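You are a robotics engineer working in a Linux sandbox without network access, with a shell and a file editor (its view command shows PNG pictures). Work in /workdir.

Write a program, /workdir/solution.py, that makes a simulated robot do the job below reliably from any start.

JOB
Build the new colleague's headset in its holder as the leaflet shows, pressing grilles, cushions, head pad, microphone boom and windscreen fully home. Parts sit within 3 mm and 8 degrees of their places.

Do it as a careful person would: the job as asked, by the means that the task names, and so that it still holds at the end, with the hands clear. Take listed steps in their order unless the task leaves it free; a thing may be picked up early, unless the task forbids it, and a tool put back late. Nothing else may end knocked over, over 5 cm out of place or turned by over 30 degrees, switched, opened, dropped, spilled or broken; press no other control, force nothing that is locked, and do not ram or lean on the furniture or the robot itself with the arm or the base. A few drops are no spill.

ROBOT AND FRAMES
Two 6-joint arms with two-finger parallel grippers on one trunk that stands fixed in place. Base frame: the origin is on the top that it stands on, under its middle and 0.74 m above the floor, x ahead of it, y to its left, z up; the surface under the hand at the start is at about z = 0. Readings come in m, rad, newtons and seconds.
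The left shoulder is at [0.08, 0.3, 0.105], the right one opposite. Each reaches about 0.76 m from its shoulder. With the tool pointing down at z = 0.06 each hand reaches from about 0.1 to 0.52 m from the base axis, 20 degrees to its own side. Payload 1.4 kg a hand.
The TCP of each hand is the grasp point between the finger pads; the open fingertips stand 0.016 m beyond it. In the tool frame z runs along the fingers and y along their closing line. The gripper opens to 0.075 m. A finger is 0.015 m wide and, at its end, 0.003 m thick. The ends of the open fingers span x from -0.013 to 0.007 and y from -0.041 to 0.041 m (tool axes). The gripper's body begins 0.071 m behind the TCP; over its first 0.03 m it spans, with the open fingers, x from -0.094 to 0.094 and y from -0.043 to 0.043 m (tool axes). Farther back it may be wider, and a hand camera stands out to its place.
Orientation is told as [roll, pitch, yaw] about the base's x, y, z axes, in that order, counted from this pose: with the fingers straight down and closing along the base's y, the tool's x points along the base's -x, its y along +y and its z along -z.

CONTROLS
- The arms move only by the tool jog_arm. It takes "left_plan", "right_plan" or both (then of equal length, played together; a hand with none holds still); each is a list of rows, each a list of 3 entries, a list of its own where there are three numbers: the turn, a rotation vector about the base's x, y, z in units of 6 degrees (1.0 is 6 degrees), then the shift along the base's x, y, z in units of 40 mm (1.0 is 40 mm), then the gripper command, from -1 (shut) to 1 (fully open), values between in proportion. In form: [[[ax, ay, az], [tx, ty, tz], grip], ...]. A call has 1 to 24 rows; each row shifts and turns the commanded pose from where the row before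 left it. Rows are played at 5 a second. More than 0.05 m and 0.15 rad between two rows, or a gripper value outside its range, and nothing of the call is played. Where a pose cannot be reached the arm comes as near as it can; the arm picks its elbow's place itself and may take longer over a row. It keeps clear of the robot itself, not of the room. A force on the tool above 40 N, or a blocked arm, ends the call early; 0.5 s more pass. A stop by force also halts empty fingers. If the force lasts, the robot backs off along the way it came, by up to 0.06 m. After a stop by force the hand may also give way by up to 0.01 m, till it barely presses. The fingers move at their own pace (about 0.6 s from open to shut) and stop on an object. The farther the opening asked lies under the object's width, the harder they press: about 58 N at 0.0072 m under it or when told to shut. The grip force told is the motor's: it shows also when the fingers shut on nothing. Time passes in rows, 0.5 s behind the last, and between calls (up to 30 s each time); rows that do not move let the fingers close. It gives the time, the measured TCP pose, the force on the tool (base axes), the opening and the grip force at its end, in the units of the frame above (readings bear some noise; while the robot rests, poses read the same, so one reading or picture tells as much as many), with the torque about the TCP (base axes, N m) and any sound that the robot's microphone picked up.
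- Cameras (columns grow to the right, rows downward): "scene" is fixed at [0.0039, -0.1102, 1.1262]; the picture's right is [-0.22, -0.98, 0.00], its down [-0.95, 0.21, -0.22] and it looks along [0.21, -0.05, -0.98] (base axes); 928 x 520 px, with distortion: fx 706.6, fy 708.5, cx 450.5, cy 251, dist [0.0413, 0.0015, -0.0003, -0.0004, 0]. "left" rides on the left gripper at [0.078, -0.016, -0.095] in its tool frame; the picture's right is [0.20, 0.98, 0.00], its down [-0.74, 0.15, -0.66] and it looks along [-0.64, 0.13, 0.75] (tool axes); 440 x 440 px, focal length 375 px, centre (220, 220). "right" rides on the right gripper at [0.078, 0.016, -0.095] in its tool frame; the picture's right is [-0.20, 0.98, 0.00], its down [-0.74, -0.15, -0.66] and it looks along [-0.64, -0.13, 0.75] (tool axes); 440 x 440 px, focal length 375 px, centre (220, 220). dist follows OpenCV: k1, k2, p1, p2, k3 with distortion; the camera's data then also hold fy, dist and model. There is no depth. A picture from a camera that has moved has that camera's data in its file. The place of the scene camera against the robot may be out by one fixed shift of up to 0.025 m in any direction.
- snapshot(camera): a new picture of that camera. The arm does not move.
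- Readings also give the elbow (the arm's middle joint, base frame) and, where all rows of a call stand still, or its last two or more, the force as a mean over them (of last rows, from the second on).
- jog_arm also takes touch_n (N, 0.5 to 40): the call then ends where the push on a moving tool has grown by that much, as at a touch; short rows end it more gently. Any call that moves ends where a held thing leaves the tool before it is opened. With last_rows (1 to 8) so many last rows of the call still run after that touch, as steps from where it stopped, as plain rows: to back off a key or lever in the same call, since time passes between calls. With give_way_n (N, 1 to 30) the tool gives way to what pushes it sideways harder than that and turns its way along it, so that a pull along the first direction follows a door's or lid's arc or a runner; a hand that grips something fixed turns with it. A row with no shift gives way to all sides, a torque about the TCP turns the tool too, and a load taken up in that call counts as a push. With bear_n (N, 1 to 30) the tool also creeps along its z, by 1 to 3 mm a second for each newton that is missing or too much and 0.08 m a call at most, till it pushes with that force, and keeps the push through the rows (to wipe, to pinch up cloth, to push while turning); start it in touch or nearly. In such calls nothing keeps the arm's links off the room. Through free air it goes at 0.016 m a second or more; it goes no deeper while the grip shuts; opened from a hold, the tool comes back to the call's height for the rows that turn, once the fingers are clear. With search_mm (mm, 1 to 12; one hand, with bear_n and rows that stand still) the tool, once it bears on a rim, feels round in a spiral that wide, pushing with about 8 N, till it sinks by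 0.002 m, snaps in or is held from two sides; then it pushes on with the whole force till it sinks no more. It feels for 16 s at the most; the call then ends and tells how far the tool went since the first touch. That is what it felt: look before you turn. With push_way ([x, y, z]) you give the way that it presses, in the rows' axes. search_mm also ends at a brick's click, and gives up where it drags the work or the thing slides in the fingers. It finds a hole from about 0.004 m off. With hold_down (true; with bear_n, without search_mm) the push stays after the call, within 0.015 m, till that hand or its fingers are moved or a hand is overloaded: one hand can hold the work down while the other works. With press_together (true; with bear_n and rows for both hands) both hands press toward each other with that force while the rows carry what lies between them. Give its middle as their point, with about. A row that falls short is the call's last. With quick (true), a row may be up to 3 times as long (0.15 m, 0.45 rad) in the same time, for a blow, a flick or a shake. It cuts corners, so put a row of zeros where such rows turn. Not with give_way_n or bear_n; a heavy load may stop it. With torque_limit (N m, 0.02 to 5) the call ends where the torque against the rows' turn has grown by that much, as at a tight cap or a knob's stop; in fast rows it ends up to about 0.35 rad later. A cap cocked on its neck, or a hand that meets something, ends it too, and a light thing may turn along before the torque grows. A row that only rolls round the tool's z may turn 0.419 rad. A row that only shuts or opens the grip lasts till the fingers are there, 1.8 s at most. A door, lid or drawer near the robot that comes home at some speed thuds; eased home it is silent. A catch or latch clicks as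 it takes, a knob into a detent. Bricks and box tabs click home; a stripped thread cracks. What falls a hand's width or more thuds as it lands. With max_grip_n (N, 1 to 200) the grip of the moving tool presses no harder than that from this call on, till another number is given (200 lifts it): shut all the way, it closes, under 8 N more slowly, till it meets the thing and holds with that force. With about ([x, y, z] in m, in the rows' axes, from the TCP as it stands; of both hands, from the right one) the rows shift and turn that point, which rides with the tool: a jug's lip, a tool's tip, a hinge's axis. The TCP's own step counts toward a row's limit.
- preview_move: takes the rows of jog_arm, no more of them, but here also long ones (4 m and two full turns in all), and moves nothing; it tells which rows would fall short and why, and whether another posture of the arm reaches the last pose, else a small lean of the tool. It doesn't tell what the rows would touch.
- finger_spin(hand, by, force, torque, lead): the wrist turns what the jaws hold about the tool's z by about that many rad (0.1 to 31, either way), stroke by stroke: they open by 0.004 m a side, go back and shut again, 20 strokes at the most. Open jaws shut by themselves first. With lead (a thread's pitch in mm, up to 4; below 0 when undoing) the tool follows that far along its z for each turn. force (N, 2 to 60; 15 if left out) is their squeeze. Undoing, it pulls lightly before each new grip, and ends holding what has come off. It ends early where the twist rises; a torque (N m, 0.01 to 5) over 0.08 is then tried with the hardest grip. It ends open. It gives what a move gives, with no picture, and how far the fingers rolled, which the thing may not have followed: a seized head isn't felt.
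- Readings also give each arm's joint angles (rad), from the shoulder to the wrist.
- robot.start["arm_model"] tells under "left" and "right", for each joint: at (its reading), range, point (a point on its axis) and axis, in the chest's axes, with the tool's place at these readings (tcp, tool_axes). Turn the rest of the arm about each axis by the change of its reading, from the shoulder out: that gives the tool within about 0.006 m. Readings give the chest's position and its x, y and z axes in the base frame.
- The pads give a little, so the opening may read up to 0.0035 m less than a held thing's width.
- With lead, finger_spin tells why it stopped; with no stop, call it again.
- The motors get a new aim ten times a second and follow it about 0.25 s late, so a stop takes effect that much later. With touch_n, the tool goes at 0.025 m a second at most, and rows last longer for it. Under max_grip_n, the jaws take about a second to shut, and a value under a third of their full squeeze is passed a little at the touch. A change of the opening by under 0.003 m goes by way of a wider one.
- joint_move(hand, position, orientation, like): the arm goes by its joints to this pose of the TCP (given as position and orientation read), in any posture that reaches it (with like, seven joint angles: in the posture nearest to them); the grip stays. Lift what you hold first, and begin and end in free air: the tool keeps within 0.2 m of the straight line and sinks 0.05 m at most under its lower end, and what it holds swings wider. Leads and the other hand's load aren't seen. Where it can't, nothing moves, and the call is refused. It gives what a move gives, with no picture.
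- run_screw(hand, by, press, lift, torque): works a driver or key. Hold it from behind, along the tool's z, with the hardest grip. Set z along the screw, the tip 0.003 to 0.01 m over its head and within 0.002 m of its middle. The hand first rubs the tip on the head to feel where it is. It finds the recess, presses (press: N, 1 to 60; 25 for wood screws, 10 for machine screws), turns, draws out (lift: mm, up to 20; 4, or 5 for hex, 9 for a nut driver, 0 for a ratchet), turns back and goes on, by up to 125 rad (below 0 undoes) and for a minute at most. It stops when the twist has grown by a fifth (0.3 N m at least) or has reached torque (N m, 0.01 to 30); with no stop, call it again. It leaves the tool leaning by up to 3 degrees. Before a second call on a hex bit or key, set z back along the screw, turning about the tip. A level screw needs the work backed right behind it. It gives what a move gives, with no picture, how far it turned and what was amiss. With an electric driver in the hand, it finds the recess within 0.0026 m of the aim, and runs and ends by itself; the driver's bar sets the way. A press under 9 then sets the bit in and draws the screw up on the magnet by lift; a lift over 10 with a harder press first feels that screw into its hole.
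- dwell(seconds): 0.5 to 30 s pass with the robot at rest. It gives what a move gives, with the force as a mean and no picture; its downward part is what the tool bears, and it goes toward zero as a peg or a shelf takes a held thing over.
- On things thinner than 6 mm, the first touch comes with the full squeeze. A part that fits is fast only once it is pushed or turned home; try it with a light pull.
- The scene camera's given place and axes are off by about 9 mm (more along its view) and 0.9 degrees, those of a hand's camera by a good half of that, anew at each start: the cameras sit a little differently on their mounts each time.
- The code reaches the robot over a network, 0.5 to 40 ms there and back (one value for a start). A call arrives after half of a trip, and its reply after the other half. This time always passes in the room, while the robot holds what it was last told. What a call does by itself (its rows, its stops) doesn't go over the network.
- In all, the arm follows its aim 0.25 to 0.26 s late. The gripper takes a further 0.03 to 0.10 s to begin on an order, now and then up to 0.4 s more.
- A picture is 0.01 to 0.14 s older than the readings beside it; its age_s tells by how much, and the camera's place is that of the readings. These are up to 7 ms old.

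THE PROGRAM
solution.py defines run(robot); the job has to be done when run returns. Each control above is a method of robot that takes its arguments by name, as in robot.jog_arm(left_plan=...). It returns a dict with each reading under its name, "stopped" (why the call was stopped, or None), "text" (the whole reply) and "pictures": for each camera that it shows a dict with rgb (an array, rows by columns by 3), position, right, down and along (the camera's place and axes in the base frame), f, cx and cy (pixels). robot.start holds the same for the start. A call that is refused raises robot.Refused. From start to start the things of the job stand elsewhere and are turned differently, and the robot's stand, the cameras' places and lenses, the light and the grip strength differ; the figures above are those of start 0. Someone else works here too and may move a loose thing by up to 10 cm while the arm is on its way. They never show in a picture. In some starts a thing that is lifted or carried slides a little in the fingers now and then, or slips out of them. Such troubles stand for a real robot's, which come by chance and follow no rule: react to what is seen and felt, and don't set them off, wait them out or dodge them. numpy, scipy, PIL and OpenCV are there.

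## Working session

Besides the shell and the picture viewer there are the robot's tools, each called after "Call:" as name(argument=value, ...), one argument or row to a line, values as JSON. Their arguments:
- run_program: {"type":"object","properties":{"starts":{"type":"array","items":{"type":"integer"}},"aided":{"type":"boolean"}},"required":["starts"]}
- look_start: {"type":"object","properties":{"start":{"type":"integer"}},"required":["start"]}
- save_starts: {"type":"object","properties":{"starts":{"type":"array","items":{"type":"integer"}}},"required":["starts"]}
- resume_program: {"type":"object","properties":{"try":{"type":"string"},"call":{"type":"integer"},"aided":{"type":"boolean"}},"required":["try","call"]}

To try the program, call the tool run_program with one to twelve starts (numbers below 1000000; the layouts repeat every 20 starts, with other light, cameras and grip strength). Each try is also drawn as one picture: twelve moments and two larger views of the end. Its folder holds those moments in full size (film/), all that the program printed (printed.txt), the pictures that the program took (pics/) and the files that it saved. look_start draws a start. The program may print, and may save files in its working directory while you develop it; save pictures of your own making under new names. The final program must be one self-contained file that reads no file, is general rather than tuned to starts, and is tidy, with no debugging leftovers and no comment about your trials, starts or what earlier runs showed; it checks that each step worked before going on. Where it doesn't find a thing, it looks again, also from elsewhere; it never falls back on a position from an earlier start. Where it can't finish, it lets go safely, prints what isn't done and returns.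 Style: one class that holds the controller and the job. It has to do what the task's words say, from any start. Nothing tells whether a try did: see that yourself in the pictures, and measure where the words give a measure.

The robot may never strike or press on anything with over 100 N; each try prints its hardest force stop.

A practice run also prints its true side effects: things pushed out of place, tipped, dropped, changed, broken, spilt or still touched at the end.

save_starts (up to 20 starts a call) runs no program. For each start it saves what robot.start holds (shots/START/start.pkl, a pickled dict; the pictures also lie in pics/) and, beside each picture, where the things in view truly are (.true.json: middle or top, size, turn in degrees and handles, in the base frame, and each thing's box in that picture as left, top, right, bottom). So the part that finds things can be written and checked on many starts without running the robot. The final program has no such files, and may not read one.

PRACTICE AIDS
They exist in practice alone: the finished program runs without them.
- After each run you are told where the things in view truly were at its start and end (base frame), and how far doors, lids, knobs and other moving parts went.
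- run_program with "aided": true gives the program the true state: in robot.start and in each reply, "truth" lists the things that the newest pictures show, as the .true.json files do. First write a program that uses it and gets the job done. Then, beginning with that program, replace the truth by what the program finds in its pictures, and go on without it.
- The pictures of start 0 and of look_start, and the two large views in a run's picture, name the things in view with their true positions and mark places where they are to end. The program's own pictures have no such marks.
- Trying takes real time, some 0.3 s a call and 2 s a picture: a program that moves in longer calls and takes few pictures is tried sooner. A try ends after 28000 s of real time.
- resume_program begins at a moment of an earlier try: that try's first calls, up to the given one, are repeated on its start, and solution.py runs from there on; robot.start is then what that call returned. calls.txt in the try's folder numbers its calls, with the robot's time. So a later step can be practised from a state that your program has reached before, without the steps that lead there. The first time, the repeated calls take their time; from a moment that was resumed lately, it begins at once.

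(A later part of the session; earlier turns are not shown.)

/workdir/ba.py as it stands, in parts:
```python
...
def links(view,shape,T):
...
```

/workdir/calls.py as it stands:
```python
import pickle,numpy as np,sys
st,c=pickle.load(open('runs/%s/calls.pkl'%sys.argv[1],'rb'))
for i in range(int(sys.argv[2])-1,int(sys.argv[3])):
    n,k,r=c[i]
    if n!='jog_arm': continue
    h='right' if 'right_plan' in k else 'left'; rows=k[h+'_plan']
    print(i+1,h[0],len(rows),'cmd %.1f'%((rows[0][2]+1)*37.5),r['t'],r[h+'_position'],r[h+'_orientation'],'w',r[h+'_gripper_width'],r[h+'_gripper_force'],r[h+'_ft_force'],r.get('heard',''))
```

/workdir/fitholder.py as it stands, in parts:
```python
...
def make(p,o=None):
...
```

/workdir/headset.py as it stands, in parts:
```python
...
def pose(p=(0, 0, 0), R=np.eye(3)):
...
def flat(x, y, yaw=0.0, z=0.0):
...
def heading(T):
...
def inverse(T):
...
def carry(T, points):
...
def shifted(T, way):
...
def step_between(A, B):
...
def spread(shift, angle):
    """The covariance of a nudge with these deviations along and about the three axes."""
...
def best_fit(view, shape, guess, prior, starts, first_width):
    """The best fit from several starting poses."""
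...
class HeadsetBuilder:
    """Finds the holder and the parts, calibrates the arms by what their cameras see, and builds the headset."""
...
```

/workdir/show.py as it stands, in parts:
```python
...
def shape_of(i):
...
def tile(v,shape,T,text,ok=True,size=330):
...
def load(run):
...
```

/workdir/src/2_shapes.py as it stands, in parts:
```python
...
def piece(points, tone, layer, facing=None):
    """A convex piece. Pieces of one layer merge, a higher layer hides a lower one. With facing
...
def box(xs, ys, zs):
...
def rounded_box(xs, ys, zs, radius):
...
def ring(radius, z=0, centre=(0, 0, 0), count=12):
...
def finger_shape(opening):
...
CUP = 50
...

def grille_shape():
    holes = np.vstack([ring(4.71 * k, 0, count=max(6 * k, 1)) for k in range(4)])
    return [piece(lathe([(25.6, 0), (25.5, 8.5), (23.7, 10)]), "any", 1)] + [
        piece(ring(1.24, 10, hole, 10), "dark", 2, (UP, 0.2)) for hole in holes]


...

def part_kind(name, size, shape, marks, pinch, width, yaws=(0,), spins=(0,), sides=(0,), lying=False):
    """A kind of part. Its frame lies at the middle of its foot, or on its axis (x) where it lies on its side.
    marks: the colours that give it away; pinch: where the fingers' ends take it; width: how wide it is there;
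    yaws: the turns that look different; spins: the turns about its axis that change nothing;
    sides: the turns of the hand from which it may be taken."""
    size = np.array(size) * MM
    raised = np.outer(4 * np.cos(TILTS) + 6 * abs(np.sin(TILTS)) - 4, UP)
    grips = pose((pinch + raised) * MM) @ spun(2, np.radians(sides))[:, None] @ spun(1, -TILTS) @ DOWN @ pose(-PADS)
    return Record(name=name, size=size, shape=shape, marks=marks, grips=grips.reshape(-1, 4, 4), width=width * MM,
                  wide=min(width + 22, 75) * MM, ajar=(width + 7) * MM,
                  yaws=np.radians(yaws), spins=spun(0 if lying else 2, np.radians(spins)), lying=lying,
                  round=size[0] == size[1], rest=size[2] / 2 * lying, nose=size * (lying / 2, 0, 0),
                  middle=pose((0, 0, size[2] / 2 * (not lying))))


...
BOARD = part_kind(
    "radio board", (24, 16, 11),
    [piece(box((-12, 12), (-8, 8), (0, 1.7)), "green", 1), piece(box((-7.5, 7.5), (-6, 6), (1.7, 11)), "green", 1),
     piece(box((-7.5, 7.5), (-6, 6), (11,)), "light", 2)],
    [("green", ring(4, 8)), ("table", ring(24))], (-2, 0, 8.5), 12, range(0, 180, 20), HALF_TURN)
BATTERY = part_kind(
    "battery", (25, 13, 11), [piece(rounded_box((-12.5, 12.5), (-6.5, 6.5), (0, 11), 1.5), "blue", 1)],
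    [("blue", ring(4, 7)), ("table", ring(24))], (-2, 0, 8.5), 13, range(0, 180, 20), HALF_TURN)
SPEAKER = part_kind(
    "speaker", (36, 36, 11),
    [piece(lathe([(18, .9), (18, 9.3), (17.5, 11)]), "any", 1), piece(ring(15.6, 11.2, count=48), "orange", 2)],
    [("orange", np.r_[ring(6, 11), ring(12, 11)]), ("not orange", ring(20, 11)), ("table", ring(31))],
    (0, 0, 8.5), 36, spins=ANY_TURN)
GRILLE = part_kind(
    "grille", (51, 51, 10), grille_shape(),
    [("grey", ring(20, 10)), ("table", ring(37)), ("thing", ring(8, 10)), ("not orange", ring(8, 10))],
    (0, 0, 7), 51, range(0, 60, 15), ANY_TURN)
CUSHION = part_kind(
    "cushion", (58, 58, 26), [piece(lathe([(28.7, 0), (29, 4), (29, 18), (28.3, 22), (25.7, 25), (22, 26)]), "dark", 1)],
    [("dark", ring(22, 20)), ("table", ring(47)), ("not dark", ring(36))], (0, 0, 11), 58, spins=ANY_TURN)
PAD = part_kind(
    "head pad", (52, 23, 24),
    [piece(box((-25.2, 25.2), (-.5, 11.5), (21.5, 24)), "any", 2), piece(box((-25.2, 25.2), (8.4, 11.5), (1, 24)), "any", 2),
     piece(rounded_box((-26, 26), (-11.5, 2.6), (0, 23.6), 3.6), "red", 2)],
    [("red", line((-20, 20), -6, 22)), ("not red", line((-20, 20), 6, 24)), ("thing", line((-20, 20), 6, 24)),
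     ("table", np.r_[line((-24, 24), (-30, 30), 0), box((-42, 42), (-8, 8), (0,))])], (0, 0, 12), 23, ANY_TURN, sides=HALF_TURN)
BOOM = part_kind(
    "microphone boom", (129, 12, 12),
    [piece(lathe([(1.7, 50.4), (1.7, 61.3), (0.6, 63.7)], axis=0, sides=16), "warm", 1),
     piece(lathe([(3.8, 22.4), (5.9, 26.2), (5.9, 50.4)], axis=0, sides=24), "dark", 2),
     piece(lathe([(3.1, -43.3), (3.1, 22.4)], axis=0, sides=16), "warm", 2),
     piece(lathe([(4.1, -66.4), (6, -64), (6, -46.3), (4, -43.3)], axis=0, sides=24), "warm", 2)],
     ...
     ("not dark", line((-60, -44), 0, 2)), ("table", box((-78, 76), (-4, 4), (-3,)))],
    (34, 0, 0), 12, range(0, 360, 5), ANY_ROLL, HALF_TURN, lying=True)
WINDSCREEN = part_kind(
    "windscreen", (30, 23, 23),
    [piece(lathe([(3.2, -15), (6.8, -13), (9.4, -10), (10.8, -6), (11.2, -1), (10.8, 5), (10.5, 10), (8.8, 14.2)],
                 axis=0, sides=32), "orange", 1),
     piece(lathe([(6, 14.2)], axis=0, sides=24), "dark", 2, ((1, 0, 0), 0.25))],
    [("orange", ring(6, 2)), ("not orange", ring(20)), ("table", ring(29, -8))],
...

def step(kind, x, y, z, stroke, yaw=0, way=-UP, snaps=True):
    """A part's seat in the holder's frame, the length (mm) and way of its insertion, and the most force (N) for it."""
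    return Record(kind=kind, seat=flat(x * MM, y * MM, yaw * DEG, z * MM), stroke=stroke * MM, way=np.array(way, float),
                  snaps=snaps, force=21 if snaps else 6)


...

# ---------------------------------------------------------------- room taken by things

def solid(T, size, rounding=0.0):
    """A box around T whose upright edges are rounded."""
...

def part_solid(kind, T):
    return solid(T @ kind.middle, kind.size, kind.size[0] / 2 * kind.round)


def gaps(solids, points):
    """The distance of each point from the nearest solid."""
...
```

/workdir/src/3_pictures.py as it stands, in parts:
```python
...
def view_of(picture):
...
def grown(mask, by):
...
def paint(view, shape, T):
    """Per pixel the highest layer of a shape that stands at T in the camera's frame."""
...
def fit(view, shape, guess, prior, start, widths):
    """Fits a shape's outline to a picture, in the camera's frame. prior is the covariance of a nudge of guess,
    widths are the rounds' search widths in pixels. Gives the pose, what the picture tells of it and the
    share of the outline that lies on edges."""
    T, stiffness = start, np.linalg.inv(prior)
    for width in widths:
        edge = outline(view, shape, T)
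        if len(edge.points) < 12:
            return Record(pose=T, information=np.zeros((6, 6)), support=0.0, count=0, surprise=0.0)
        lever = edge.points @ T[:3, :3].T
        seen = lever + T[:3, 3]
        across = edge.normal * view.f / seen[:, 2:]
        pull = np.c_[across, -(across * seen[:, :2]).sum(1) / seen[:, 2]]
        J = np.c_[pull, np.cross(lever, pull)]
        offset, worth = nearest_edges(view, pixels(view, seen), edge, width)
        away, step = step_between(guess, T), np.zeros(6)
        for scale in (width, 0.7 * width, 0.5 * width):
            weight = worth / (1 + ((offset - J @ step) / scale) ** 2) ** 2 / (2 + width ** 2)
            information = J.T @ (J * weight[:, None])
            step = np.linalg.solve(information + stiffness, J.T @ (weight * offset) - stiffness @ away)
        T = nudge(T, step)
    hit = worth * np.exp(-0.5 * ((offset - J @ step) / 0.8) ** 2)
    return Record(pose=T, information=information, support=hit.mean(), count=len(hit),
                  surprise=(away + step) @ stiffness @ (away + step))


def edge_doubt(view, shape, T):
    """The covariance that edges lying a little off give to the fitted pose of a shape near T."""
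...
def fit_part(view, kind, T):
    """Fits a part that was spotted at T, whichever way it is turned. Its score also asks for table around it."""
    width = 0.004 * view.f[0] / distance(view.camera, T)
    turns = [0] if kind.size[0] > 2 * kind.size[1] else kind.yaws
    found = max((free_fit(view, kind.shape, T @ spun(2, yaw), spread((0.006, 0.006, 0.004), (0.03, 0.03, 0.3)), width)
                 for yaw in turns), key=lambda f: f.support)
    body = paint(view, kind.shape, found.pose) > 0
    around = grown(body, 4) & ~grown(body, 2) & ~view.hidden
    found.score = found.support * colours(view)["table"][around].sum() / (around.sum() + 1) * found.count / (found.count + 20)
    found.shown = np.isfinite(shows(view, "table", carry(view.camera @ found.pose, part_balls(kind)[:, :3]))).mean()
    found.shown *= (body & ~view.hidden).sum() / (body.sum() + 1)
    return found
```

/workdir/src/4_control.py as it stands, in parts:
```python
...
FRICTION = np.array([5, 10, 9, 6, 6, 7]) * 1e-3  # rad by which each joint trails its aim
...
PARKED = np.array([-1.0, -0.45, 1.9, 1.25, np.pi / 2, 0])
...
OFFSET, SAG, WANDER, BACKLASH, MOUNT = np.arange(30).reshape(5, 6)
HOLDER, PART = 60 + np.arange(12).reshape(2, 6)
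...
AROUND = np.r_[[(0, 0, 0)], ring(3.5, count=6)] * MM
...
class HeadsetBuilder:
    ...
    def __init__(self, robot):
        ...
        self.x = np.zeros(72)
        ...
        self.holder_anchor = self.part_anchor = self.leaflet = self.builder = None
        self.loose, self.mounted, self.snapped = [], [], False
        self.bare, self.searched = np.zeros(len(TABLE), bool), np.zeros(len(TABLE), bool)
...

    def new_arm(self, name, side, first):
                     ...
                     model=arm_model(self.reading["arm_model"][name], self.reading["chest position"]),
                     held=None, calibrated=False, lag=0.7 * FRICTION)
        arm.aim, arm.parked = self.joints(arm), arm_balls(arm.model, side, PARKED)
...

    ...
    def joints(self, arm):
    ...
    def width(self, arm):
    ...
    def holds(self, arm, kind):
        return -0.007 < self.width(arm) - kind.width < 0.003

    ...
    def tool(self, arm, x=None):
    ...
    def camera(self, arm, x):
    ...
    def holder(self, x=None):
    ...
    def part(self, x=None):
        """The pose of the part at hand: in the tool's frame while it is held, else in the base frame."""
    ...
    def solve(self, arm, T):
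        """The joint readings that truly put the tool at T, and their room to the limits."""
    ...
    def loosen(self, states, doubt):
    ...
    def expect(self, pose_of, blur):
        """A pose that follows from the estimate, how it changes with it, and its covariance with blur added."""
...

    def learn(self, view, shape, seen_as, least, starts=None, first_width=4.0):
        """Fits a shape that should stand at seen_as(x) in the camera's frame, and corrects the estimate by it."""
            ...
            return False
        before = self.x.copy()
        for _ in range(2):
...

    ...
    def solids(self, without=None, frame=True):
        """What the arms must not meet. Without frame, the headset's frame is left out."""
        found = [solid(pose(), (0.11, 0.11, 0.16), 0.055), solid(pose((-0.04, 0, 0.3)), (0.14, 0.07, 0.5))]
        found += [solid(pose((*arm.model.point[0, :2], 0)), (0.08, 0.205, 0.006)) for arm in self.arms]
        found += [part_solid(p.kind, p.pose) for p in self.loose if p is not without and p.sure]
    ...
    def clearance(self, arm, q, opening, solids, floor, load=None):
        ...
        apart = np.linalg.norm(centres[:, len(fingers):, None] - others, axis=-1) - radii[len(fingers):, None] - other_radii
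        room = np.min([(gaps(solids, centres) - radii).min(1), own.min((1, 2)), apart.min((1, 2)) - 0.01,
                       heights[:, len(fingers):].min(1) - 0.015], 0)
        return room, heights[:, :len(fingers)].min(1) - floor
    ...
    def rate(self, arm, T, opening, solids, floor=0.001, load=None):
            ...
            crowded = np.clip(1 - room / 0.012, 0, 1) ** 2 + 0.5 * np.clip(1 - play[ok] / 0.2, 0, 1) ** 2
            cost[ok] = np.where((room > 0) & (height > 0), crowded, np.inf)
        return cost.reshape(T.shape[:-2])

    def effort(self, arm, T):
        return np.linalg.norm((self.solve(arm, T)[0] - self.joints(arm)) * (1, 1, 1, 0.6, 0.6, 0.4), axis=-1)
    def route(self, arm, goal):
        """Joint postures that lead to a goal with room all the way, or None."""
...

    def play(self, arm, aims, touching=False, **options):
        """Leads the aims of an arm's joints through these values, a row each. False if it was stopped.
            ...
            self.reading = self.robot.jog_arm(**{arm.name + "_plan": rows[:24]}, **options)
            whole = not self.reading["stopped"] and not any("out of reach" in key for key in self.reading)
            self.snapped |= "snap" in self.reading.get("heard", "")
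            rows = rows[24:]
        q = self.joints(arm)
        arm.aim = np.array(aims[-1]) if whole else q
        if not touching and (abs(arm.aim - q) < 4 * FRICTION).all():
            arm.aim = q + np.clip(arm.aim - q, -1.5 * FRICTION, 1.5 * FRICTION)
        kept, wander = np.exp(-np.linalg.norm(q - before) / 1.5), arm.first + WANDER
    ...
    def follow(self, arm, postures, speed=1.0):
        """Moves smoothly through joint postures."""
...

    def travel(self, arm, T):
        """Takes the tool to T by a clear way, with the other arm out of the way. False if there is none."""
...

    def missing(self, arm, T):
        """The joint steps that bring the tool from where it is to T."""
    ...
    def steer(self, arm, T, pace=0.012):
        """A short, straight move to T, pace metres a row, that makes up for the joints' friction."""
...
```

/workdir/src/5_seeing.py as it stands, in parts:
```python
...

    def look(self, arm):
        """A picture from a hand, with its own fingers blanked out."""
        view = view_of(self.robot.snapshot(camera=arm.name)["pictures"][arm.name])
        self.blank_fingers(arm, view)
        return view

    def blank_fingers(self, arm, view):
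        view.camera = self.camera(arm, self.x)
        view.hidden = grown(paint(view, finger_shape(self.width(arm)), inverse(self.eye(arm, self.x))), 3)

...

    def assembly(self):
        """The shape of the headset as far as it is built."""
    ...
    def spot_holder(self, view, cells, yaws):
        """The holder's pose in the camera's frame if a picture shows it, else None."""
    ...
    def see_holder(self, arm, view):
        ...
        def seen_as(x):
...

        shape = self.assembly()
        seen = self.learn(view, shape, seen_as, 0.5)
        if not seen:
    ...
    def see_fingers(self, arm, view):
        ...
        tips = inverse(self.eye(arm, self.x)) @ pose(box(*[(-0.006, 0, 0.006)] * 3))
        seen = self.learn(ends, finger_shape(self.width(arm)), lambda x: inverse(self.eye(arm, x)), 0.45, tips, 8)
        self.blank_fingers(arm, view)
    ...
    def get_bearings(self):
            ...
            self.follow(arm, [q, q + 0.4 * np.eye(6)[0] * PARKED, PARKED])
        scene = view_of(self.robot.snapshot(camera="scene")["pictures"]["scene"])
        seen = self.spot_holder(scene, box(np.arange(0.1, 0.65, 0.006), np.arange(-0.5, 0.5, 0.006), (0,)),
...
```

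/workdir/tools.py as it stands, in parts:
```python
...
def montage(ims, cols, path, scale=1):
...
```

```bash
cd /workdir && cat > gal.py <<'E'
"""python3 gal.py name kind [n] : refits stored views with the current shapes and shows the worst/spread of them."""
from show import *
import glob
def items_of(name,kind):
    out=[]
    for f in sorted(glob.glob('runs/*/fits.pkl')):
        seen=set()
        for i in load(f.split('/')[1]):
            if i['name'].endswith(name) and (i['kind'] or str(i['mounted'])).endswith(kind) and i['call'] not in seen: seen.add(i['call']); out.append(i)
    return out
if __name__=='__main__':
    if os.path.exists('v/a.png'): os.remove('v/a.png')
    ims=[]
    for a in sys.argv[1:]:
        name,kind,n=a.split(':'); its=items_of(name,kind); by={}
        for i in its:
            f=best_fit(i['view'],shape_of(i),i['pose'],spread(.002,.03),[i['pose']],2); i['f']=f
            if i['support']>.25: by.setdefault(i['run'],[]).append(i)
        print(a,np.percentile([i['f'].support for v in by.values() for i in v],[0,10,50,90]))
        pick=[v[k*len(v)//2] for k in (0,1) for v in by.values()][:int(n)]
        ims+=[tile(i['view'],shape_of(i),i['f'].pose,'%s %d %.2f'%(i['run'][2:],i['call'],i['f'].support)) for i in pick]
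    montage(ims,4,'v/a.png')
E
python3 gal.py part:pad:4 held:pad:4 part:board:4
```

```text
part:pad:4 [0.499 0.514 0.533 0.639]
held:pad:4 [0.511 0.568 0.659 0.687]
part:board:4 [0.29  0.462 0.615 0.704]
```

View /workdir/v/a.png

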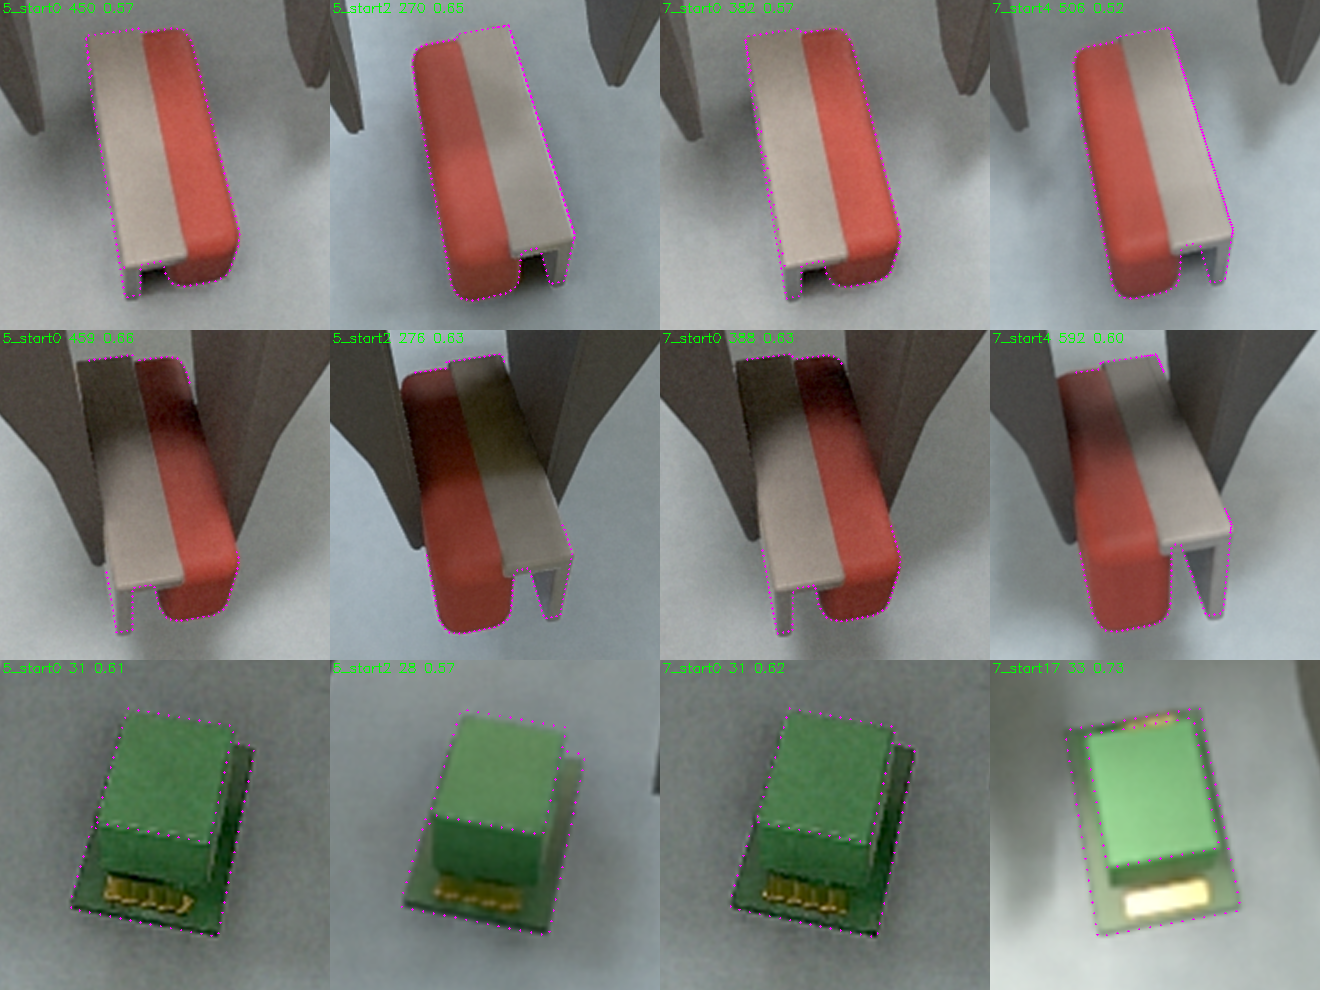

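```bash
cd /workdir && cat > refit.py <<'E'
from gal import *
def score(its,shape):
    return np.mean([fit(i['view'],shape,i['pose'],spread(.002,.03),i['pose'],(2,1.3,1.2,1.2)).support for i in its])
def some(kind,n=14):
    its=[i for i in items_of('part',kind) if i['support']>.34][::2][:n]+[i for i in items_of('held',kind) if i['support']>.5][::5][:n]
    return its
def opt(its,make,p,step=.3,rounds=2):
    p=np.array(p,float); best=score(its,make(*p)); print('start',p,best)
    for r in range(rounds):
        for k in range(len(p)):
            for sg in (1,-1):
                while True:
                    q=p.copy(); q[k]+=sg*step; s=score(its,make(*q))
                    if s>best+5e-4: p,best=q,s
                    else: break
        step/=2
    print('end',p,best); return p
if __name__=='__main__':
    def board(py,t,bx,by,h): return [piece(box((-12,12),(-py,py),(0,t)),'green',1),piece(box((-bx,bx),(-by,by),(t,h)),'green',1),piece(box((-bx,bx),(-by,by),(h,)),'light',2)]
    its=some('board'); p=opt(its,board,(8,1.7,7.5,6,11))
    def board2(x0,x1,y): return board(*p)+[piece(box((k*x0,k*x1),(-y,y),(p[1]+.1,)),'orange',2,((.6*k,0,.8),.6)) for k in(-1,1)]
    opt(its,board2,(8.5,11,4.5))
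    def pad(x,y0,y1,r,yr): return [piece(box((-x,x),(y0,11.5),(21.5,24)),'any',2),piece(box((-x,x),(y1,11.5),(1,24)),'any',2),piece(box((-x,x),(y0,11.5),(24,)),'any',3),piece(rounded_box((-26,26),(-11.5,yr),(0,23.6),r),'red',2)]
    its=some('pad'); print(score(its,PAD.shape)); opt(its,pad,(25.2,-.5,8.4,3.6,2.6))
E
time python3 refit.py
```

```text
start [ 8.   1.7  7.5  6.  11. ] 0.6627891630634767
end [ 8.    2.    7.35  5.7  10.4 ] 0.6824233923513081
start [ 8.5 11.   4.5] 0.6684774784839421
end [ 8.8 11.3  4.5] 0.6768043976222116
0.5871883335878723
start [25.2 -0.5  8.4  3.6  2.6] 0.5395328405199967
end [25.8  -0.05  8.4   3.6   2.45] 0.5849134516092719
real	0m14.188s
user	0m9.501s
sys	0m4.463s
```

```bash
cd /workdir && cat > slides.py <<'E'
"""python3 slides.py RUN...: change of the in-hand pose between looks (camera fits), before any pressing."""
from show import *
for run in sys.argv[1:]:
    its=[i for i in load(run) if i['name']=='see_held']; st,calls=pickle.load(open(f'runs/{run}/calls.pkl','rb')); b=HeadsetBuilder(Record(start=st))
    its=list({i['call']:i for i in its}.values()); out=[]
    for a,c in zip(its,its[1:]):
        mid=calls[a['call']:c['call']]; cam=calls[c['call']-1][1]['camera']
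        if a['kind']!=c['kind'] or any(m[0]=='jog_arm' and list(m[1].values())[0][0][2]>-1 for m in mid) or min(a['support'],c['support'])<.4: continue
        E=b.arms[cam=='right'].eye; d=step_between(E@a['pose'],E@c['pose'])*1000
        if np.linalg.norm(d[:3])>1.2 or abs(d[4])>40: out.append('%d %s %s'%(c['call'],c['kind'].split()[-1][:4],d[[0,2,4]].round(0)))
    print(run,' | '.join(out[:12]))
E
python3 slides.py 025_start0 025_start2 027_start0 027_start4 027_start5 027_start6 027_start9 027_start17; grep -B6 -h DROP runs/025_start1/trace.txt runs/027_start17/trace.txt | cut -c1-170 | head -30; python3 calls.py 027_start17 183 189 | cut -c1-150
```

```text
025_start0 306 cush [  0.   0. -84.]
025_start2 
027_start0 452 boom [ -2.  -1. -11.]
027_start4 153 boar [ 0.  0. 42.] | 157 boar [   1.   -0. -183.] | 159 boar [ 1. -1. 56.] | 777 wind [ -1.   1. -90.] | 817 wind [ -0.   1. -60.]
027_start5 79 boar [ -1.  -0. 178.] | 81 boar [-3. -2. 94.] | 85 boar [ -1.  -2. 117.]
027_start6 
027_start9 70 batt [-4. -2. 38.] | 76 batt [ 2.  1. 31.] | 78 batt [-3. -2. 90.] | 80 batt [   1.   -0. -103.] | 88 batt [   1.   -0. -101.] | 90 batt [ -3.  -2. 134.] | 92 batt [   2.   -1. -144.] | 94 batt [   1.   -2. -166.] | 96 batt [ -4.  -3. 125.] | 108 batt [ 4.  2. 95.] | 110 batt [ -1.  -2. 199.] | 112 batt [ -2.  -2. -44.]
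027_start17 
[297]   learn see_held ok sup 0.77 n 23 surp 0 [-0.   0.  -0.3 -2.5  0.3  0.6]
[297]   learn see_holder NO sup 0.01 n 461 surp 0 [-1.  -0.8 -0.4  0.4 -1.6  1.4]
[297]   learn see_holder NO sup 0.02 n 466 surp 2 [-4.7 -0.9 -0.3  1.1 -8.   9.9]
[297]   work False [-1.   1.4 14.5 -0.1  5.   5.4] w 12.1
[299] < mount False
[299] > put_down right
[300]   DROP battery stopped in row 15 (right hand): the held thing left the tool; the commanded pose is now the measured one w 0.0 [ 0.345 -0.135  0.078] inH [0.014 0.01
184 r 17 cmd 75.0 276.3 [0.1694, -0.4711, 0.1939] [-0.005, -0.433, -1.009] w 0.0138 0.1 [-0.3, -1.1, -1.0] 
185 l 24 cmd 75.0 281.6 [0.0765, 0.5004, 0.1576] [-0.15, 0.286, -3.032] w 0.0746 0.0 [0.1, 0.5, 1.4] 
186 l 11 cmd 75.0 284.9 [0.037, 0.5054, 0.151] [0.07, 0.391, -2.394] w 0.0746 0.0 [-0.4, -0.3, -0.1] 
188 l 24 cmd 75.0 290.5 [0.0509, 0.4981, 0.133] [-0.096, 0.028, 1.908] w 0.0746 0.0 [0.4, 0.1, 0.8] thud, thud, thud
189 l 24 cmd 75.0 295.8 [0.1233, 0.6388, 0.1408] [-0.018, 0.276, -0.572] w 0.0746 0.0 [-0.5, -1.4, -1.2] 
```

```bash
cd /workdir && cp -r src src_ctx4 && python3 - <<'E'
import re
def sub(f,a,b,n=1):
    s=open('src/'+f).read(); assert s.count(a)>=1,(f,a); open('src/'+f,'w').write(s.replace(a,b) if n==0 else s.replace(a,b,n))
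f='2_shapes.py'
sub(f,'''def grille_shape():''','''# The cups' walls in segments, to tell which of them stand between a camera and a part.
CUP_WALLS = [piece(carry(T, box(xs, ys, (40, 50))), None, 1) for side in (-1, 1)
             for xs, ys, first, pitch in (((22.3, 25.5), (-4.5, 4.5), 0, 20), ((17.5, 22.6), (-2.6, 2.6), 45, 90))
             for T in flat(0, side * CUP, np.arange(first, 360, pitch) * DEG)]


def grille_shape():''')
sub(f,'''def part_kind(name, size, shape, marks, pinch, width, yaws=(0,), spins=(0,), sides=(0,), lying=False):''','''def part_kind(name, size, shape, marks, pinch, width, yaws=(0,), spins=(0,), sides=(0,), lying=False):''')
sub(f,'''ajar=(width + 7) * MM,''','''ajar=(width + 3 + width // 10) * MM,''')
sub(f,'''    [piece(box((-12, 12), (-8, 8), (0, 1.7)), "green", 1), piece(box((-7.5, 7.5), (-6, 6), (1.7, 11)), "green", 1),
     piece(box((-7.5, 7.5), (-6, 6), (11,)), "light", 2)],
    [("green", ring(4, 8)), ("table", ring(24))], (-2, 0, 8.5), 12,''','''    [piece(box((-12, 12), (-8, 8), (0, 2)), "green", 1), piece(box((-7.35, 7.35), (-5.75, 5.75), (2, 10.6)), "green", 1),
     piece(box((-7.35, 7.35), (-5.75, 5.75), (10.6,)), "light", 2, (UP, 0.1))],
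    [("green", ring(4, 8)), ("table", ring(24))], (-2, 0, 10), 12,''')
sub(f,'''("table", ring(24))], (-2, 0, 8.5), 13,''','''("table", ring(24))], (-2, 0, 10), 13,''')
sub(f,'''(0, 0, 8.5), 36,''','''(0, 0, 10), 36,''')
sub(f,'''(0, 0, 7), 51,''','''(0, 0, 7.5), 51,''')
sub(f,'''(0, 0, 11), 58,''','''(0, 0, 14), 58,''')
sub(f,'''    [piece(box((-25.2, 25.2), (-.5, 11.5), (21.5, 24)), "any", 2), piece(box((-25.2, 25.2), (8.4, 11.5), (1, 24)), "any", 2),
     piece(rounded_box((-26, 26), (-11.5, 2.6), (0, 23.6), 3.6), "red", 2)],''','''    [piece(box((-25.6, 25.6), (0, 11.5), (21.5, 24)), "any", 2), piece(box((-25.6, 25.6), (8.4, 11.5), (1, 24)), "any", 2),
     piece(box((-25.6, 25.6), (0, 11.5), (24,)), "any", 3, (UP, 0.1)),
     piece(rounded_box((-26, 26), (-11.5, 2.5), (0, 23.6), 3.6), "red", 2)],''')
sub(f,'''(0, 0, 12), 23,''','''(0, 0, 13), 23,''')
sub(f,'''(34, 0, 0), 12,''','''(34, 0, 0.5), 12,''')
s=open('src/'+f).read()
a=s.index('def step(kind'); b=s.index('# ---------------------------------------------------------------- room taken')
s=s[:a]+'''def step(kind, place, stroke, forces, poke=None, yaw=0, way=-UP, lean=45, wobble=0):
    """place, yaw: a part's seat in the holder's frame; stroke, way: how far and which way it goes in; forces: the
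    pushes (N) to try in turn; lean: how far the hand may lean there; wobble: by how much a stuck part is rocked.
    Parts that snap in have a poke: where on them the fingertips can press, and how far apart."""
    x, y, z = np.array(place) * MM
    return Record(kind=kind, seat=flat(x, y, yaw * DEG, z), stroke=stroke * MM, way=np.array(way, float), forces=forces,
                  snaps=poke is not None, poke=poke and np.array(poke) * MM, lean=lean * DEG, wobble=wobble * DEG)


GENTLY, FIRMLY = (0, 2, 4), (0, 3, 6, 9, 12, 15, 18, 21)
STEPS = [step(BOARD, (0, CUP, 34), 3, GENTLY, yaw=90, lean=12), step(BATTERY, (0, -CUP, 34), 3, GENTLY, yaw=90, lean=12),
         *[step(SPEAKER, (0, y, 46), 4, GENTLY, lean=26) for y in (CUP, -CUP)],
         *[step(GRILLE, (0, y, 50), 7, FIRMLY, (0, 0, 10, 6)) for y in (CUP, -CUP)],
         *[step(CUSHION, (0, y, 44.3), 16, FIRMLY, (0, 0, 26, 42)) for y in (CUP, -CUP)],
         step(PAD, (147.2, 0, 32), 19.5, FIRMLY, (0, 5, 24, 4), yaw=-90),
         step(BOOM, (-97.2, CUP, 37), 13.5, FIRMLY, (-71, 0, -4, 2), way=(1, 0, 0)),
         step(WINDSCREEN, (-159, CUP, 37), 20, (0, 3, 5, *[7] * 5, *[10] * 6), (-19, 0, -4, 2), way=(1, 0, 0), wobble=4.5)]


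'''+s[b:]
s=s.replace('''def part_solid(kind, T):''','''TRUNK = [solid(pose(), (0.11, 0.11, 0.16), 0.055), solid(pose((-0.04, 0, 0.3)), (0.14, 0.07, 0.5))]


def part_solid(kind, T):''')
open('src/'+f,'w').write(s)

f='3_pictures.py'
sub(f,'support=hit.mean(), count','support=hit.sum() / (len(hit) + 8), count')
sub(f,'''.sum() / (around.sum() + 1) * found.count / (found.count + 20)''','''.sum() / (around.sum() + 1) * (found.count + 8) / (found.count + 20)''')

f='4_control.py'
sub(f,'''self.loose, self.mounted, self.snapped = [], [], False''','''self.loose, self.mounted = [], []
        self.snaps = self.pops = 0''')
sub(f,'''held=None, calibrated=False, lag=0.7 * FRICTION)''','''held=None, calibrated=False, lag=0.7 * FRICTION, barred=[])''')
sub(f,'''return -0.007 < self.width(arm) - kind.width < 0.003''','''return -0.005 < self.width(arm) - kind.width < 0.0015''')
s=open('src/'+f).read()
a=s.index('    def learn('); b=s.index('        before = self.x.copy()')
s=s[:a]+'''    def learn(self, view, shape, seen_as, states, slack, starts=None):
        """Fits a shape that should stand at seen_as(x) in the camera's frame, and corrects the estimate by it.
        Where it fits poorly, it is sought farther around, as if these states had changed (by the covariance slack)."""
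        blur = edge_doubt(view, shape, seen_as(self.x))
        expected, tight = self.expect(seen_as, blur), self.P.copy()
        found = best_fit(view, shape, expected.pose, expected.doubt, [expected.pose], 4)
        if found.support < 0.52 or starts is not None:
            self.loosen(states, slack)
            wide = self.expect(seen_as, blur)
            other = best_fit(view, shape, wide.pose, wide.doubt, shifted(wide.pose, AROUND) if starts is None else starts, 7)
            if other.support > max(found.support + 0.05, 0.3) and other.count > 0.6 * found.count:
                expected, found = wide, other
            else:
                self.P = tight
        if found.support < 0.25:
            return False
'''+s[b:]
open('src/'+f,'w').write(s)
sub(f,'''        found = [solid(pose(), (0.11, 0.11, 0.16), 0.055), solid(pose((-0.04, 0, 0.3)), (0.14, 0.07, 0.5))]
        found += [solid(''','''        found = TRUNK + [solid(''')
sub(f,'''        room = np.min([(gaps(solids, centres) - radii).min(1), own.min((1, 2)), apart.min((1, 2)) - 0.01,
                       heights''','''        room = np.min([(gaps(solids, centres) - radii).min(1), own.min((1, 2)) - 0.008, apart.min((1, 2)) - 0.02,
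                       gaps(TRUNK, links[:, 7:9]).min(1) - 0.08, heights''')
sub(f,'''            cost[ok] = np.where((room > 0) & (height > 0), crowded, np.inf)
''','''            cost[ok] = np.where((room > 0) & (height > 0), crowded, np.inf)
        for posture in arm.barred:
            cost += np.exp(-np.square((q - posture) / 0.15).sum(1))
''')
sub(f,'''            whole = not self.reading["stopped"] and not any("out of reach" in key for key in self.reading)
            self.snapped |= "snap" in self.reading.get("heard", "")
            rows = rows[24:]
        q = self.joints(arm)
''','''            whole = not self.reading["stopped"] and not any("out of reach" in key for key in self.reading)
            self.listen(self.reading)
            rows = rows[24:]
        q = self.joints(arm)
        if not whole and not self.reading["stopped"]:
            arm.barred.append(aims[-1])
''')
sub(f,'''    def play(self, arm''','''    def listen(self, reply):
        """Counts the catches that snap in and those that pop out again."""
        self.snaps += reply.get("heard", "").count("snap")
        self.pops += reply.get("heard", "").count("pop")

    def play(self, arm''')
s=open('src/'+f).read()
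a=s.index('    def travel('); b=s.index('    def missing(')
s=s[:a]+'''    def move(self, arm, goal):
        """Takes an arm to a posture by a clear way. False if there is none."""
        postures = self.route(arm, goal)
        if postures is None and self.tool(arm)[2, 3] < 0.1 and self.lift(arm):
            postures = self.route(arm, goal)
        return postures is not None and self.follow(arm, postures, 1.0 if arm.held is None else 0.7)

    def travel(self, arm, T):
        """Takes the tool to T, with the other arm out of the way. False if it doesn't get there."""
        self.park(self.other(arm))
        goal, play = self.solve(arm, T)
        return play > 0 and self.move(arm, goal)

    def park(self, arm):
        if not any(abs(self.joints(arm) - PARKED).max() < 0.1 or self.move(arm, PARKED) for _ in range(4)):
            raise RuntimeError(f"the {arm.name} arm finds no clear way back")

    def lift(self, arm):
        return self.steer(arm, shifted(self.tool(arm), 0.04 * UP))

'''+s[b:]
open('src/'+f,'w').write(s)

f='5_seeing.py'
sub(f,'''        view = view_of(self.robot.snapshot(camera=arm.name)["pictures"][arm.name])
        self.blank_fingers(arm, view)
        return view
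''','''        view = self.picture(arm.name)
        self.blank_fingers(arm, view)
        return view
''')
sub(f,'''    def look(self, arm):''','''    def picture(self, camera):
        reply = self.robot.snapshot(camera=camera)
        self.listen(reply)
        return view_of(reply["pictures"][camera])

    def look(self, arm):''')
sub(f,'''scene = view_of(self.robot.snapshot(camera="scene")["pictures"]["scene"])''','''scene = self.picture("scene")''')
sub(f,'''    def assembly(self):''','''    def blank_before(self, view, kind, T):
        """The view with those pieces of the headset blanked out that may hide a part at T."""
        H = self.holder()
        T, eye = inverse(H) @ T, (inverse(H) @ view.camera)[:3, 3]
        toward = (eye - T[:3, 3]) * (1, 1, 0)
        foot, nose = carry(T, np.vstack([p.points for p in kind.shape]))[:, 2].min(), carry(T, [kind.nose])[0]
        front = [p for p in self.assembly() + CUP_WALLS if p.points[:, 2].max() > foot
                 and (p.points.mean(0) - nose) @ toward > 0.006 * np.linalg.norm(toward)]
        return Record(**{**vars(view), "hidden": view.hidden | grown(paint(view, front, inverse(view.camera) @ H), 4)})

    def assembly(self):''')
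s=open('src/'+f).read()
a=s.index('        shape = self.assembly()\n        seen = self.learn'); b=s.index('        view.camera = self.camera(arm, self.x)\n        return seen')
s=s[:a]+'''        shape, slack = self.assembly(), spread((0.0012, 0.0012, 0), (0, 0, 0.01))
        seen = self.learn(view, shape, seen_as, HOLDER, slack)
        if not seen and arm.held is None:
            around = carry(self.holder(), box(np.arange(0.01, 0.17, 0.005), np.arange(-0.08, 0.08, 0.005), (0,)))
            start = self.spot_holder(view, around, heading(self.holder()) + np.radians(np.arange(-16, 17, 4)))
            seen = start is not None and self.learn(view, shape, seen_as, HOLDER, slack, [start])
'''+s[b:]
open('src/'+f,'w').write(s)
sub(f,'''        seen = self.learn(ends, finger_shape(self.width(arm)), lambda x: inverse(self.eye(arm, x)), 0.45, tips, 8)''',
'''        seen = self.learn(ends, finger_shape(self.width(arm)), lambda x: inverse(self.eye(arm, x)), arm.first + MOUNT, 0, tips)''')
E
grep -n "see_holder\|\.learn(" src/*.py
```

```text
src/5_seeing.py:75:    def see_holder(self, arm, view):
src/5_seeing.py:81:        seen = self.learn(view, shape, seen_as, HOLDER, slack)
src/5_seeing.py:85:            seen = start is not None and self.learn(view, shape, seen_as, HOLDER, slack, [start])
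src/5_seeing.py:93:        seen = self.learn(ends, finger_shape(self.width(arm)), lambda x: inverse(self.eye(arm, x)), arm.first + MOUNT, 0, tips)
src/5_seeing.py:105:                seen += self.see_fingers(arm, view), (found := self.see_holder(arm, view))
src/6_handling.py:123:        return self.learn(self.look(arm), kind.shape, lambda x: inverse(self.camera(arm, x)) @ self.part(x), 0.4)
src/6_handling.py:131:        seen = self.learn(view, arm.held.shape, seen_as, 0.4)
src/6_handling.py:134:            seen = self.learn(view, arm.held.shape, seen_as, 0.3, shifted(seen_as(self.x), AROUND), 8)
src/7_building.py:7:        return self.see_held(arm, view) and self.see_holder(arm, view)
src/7_building.py:64:        self.see_holder(arm, self.look(arm))
```

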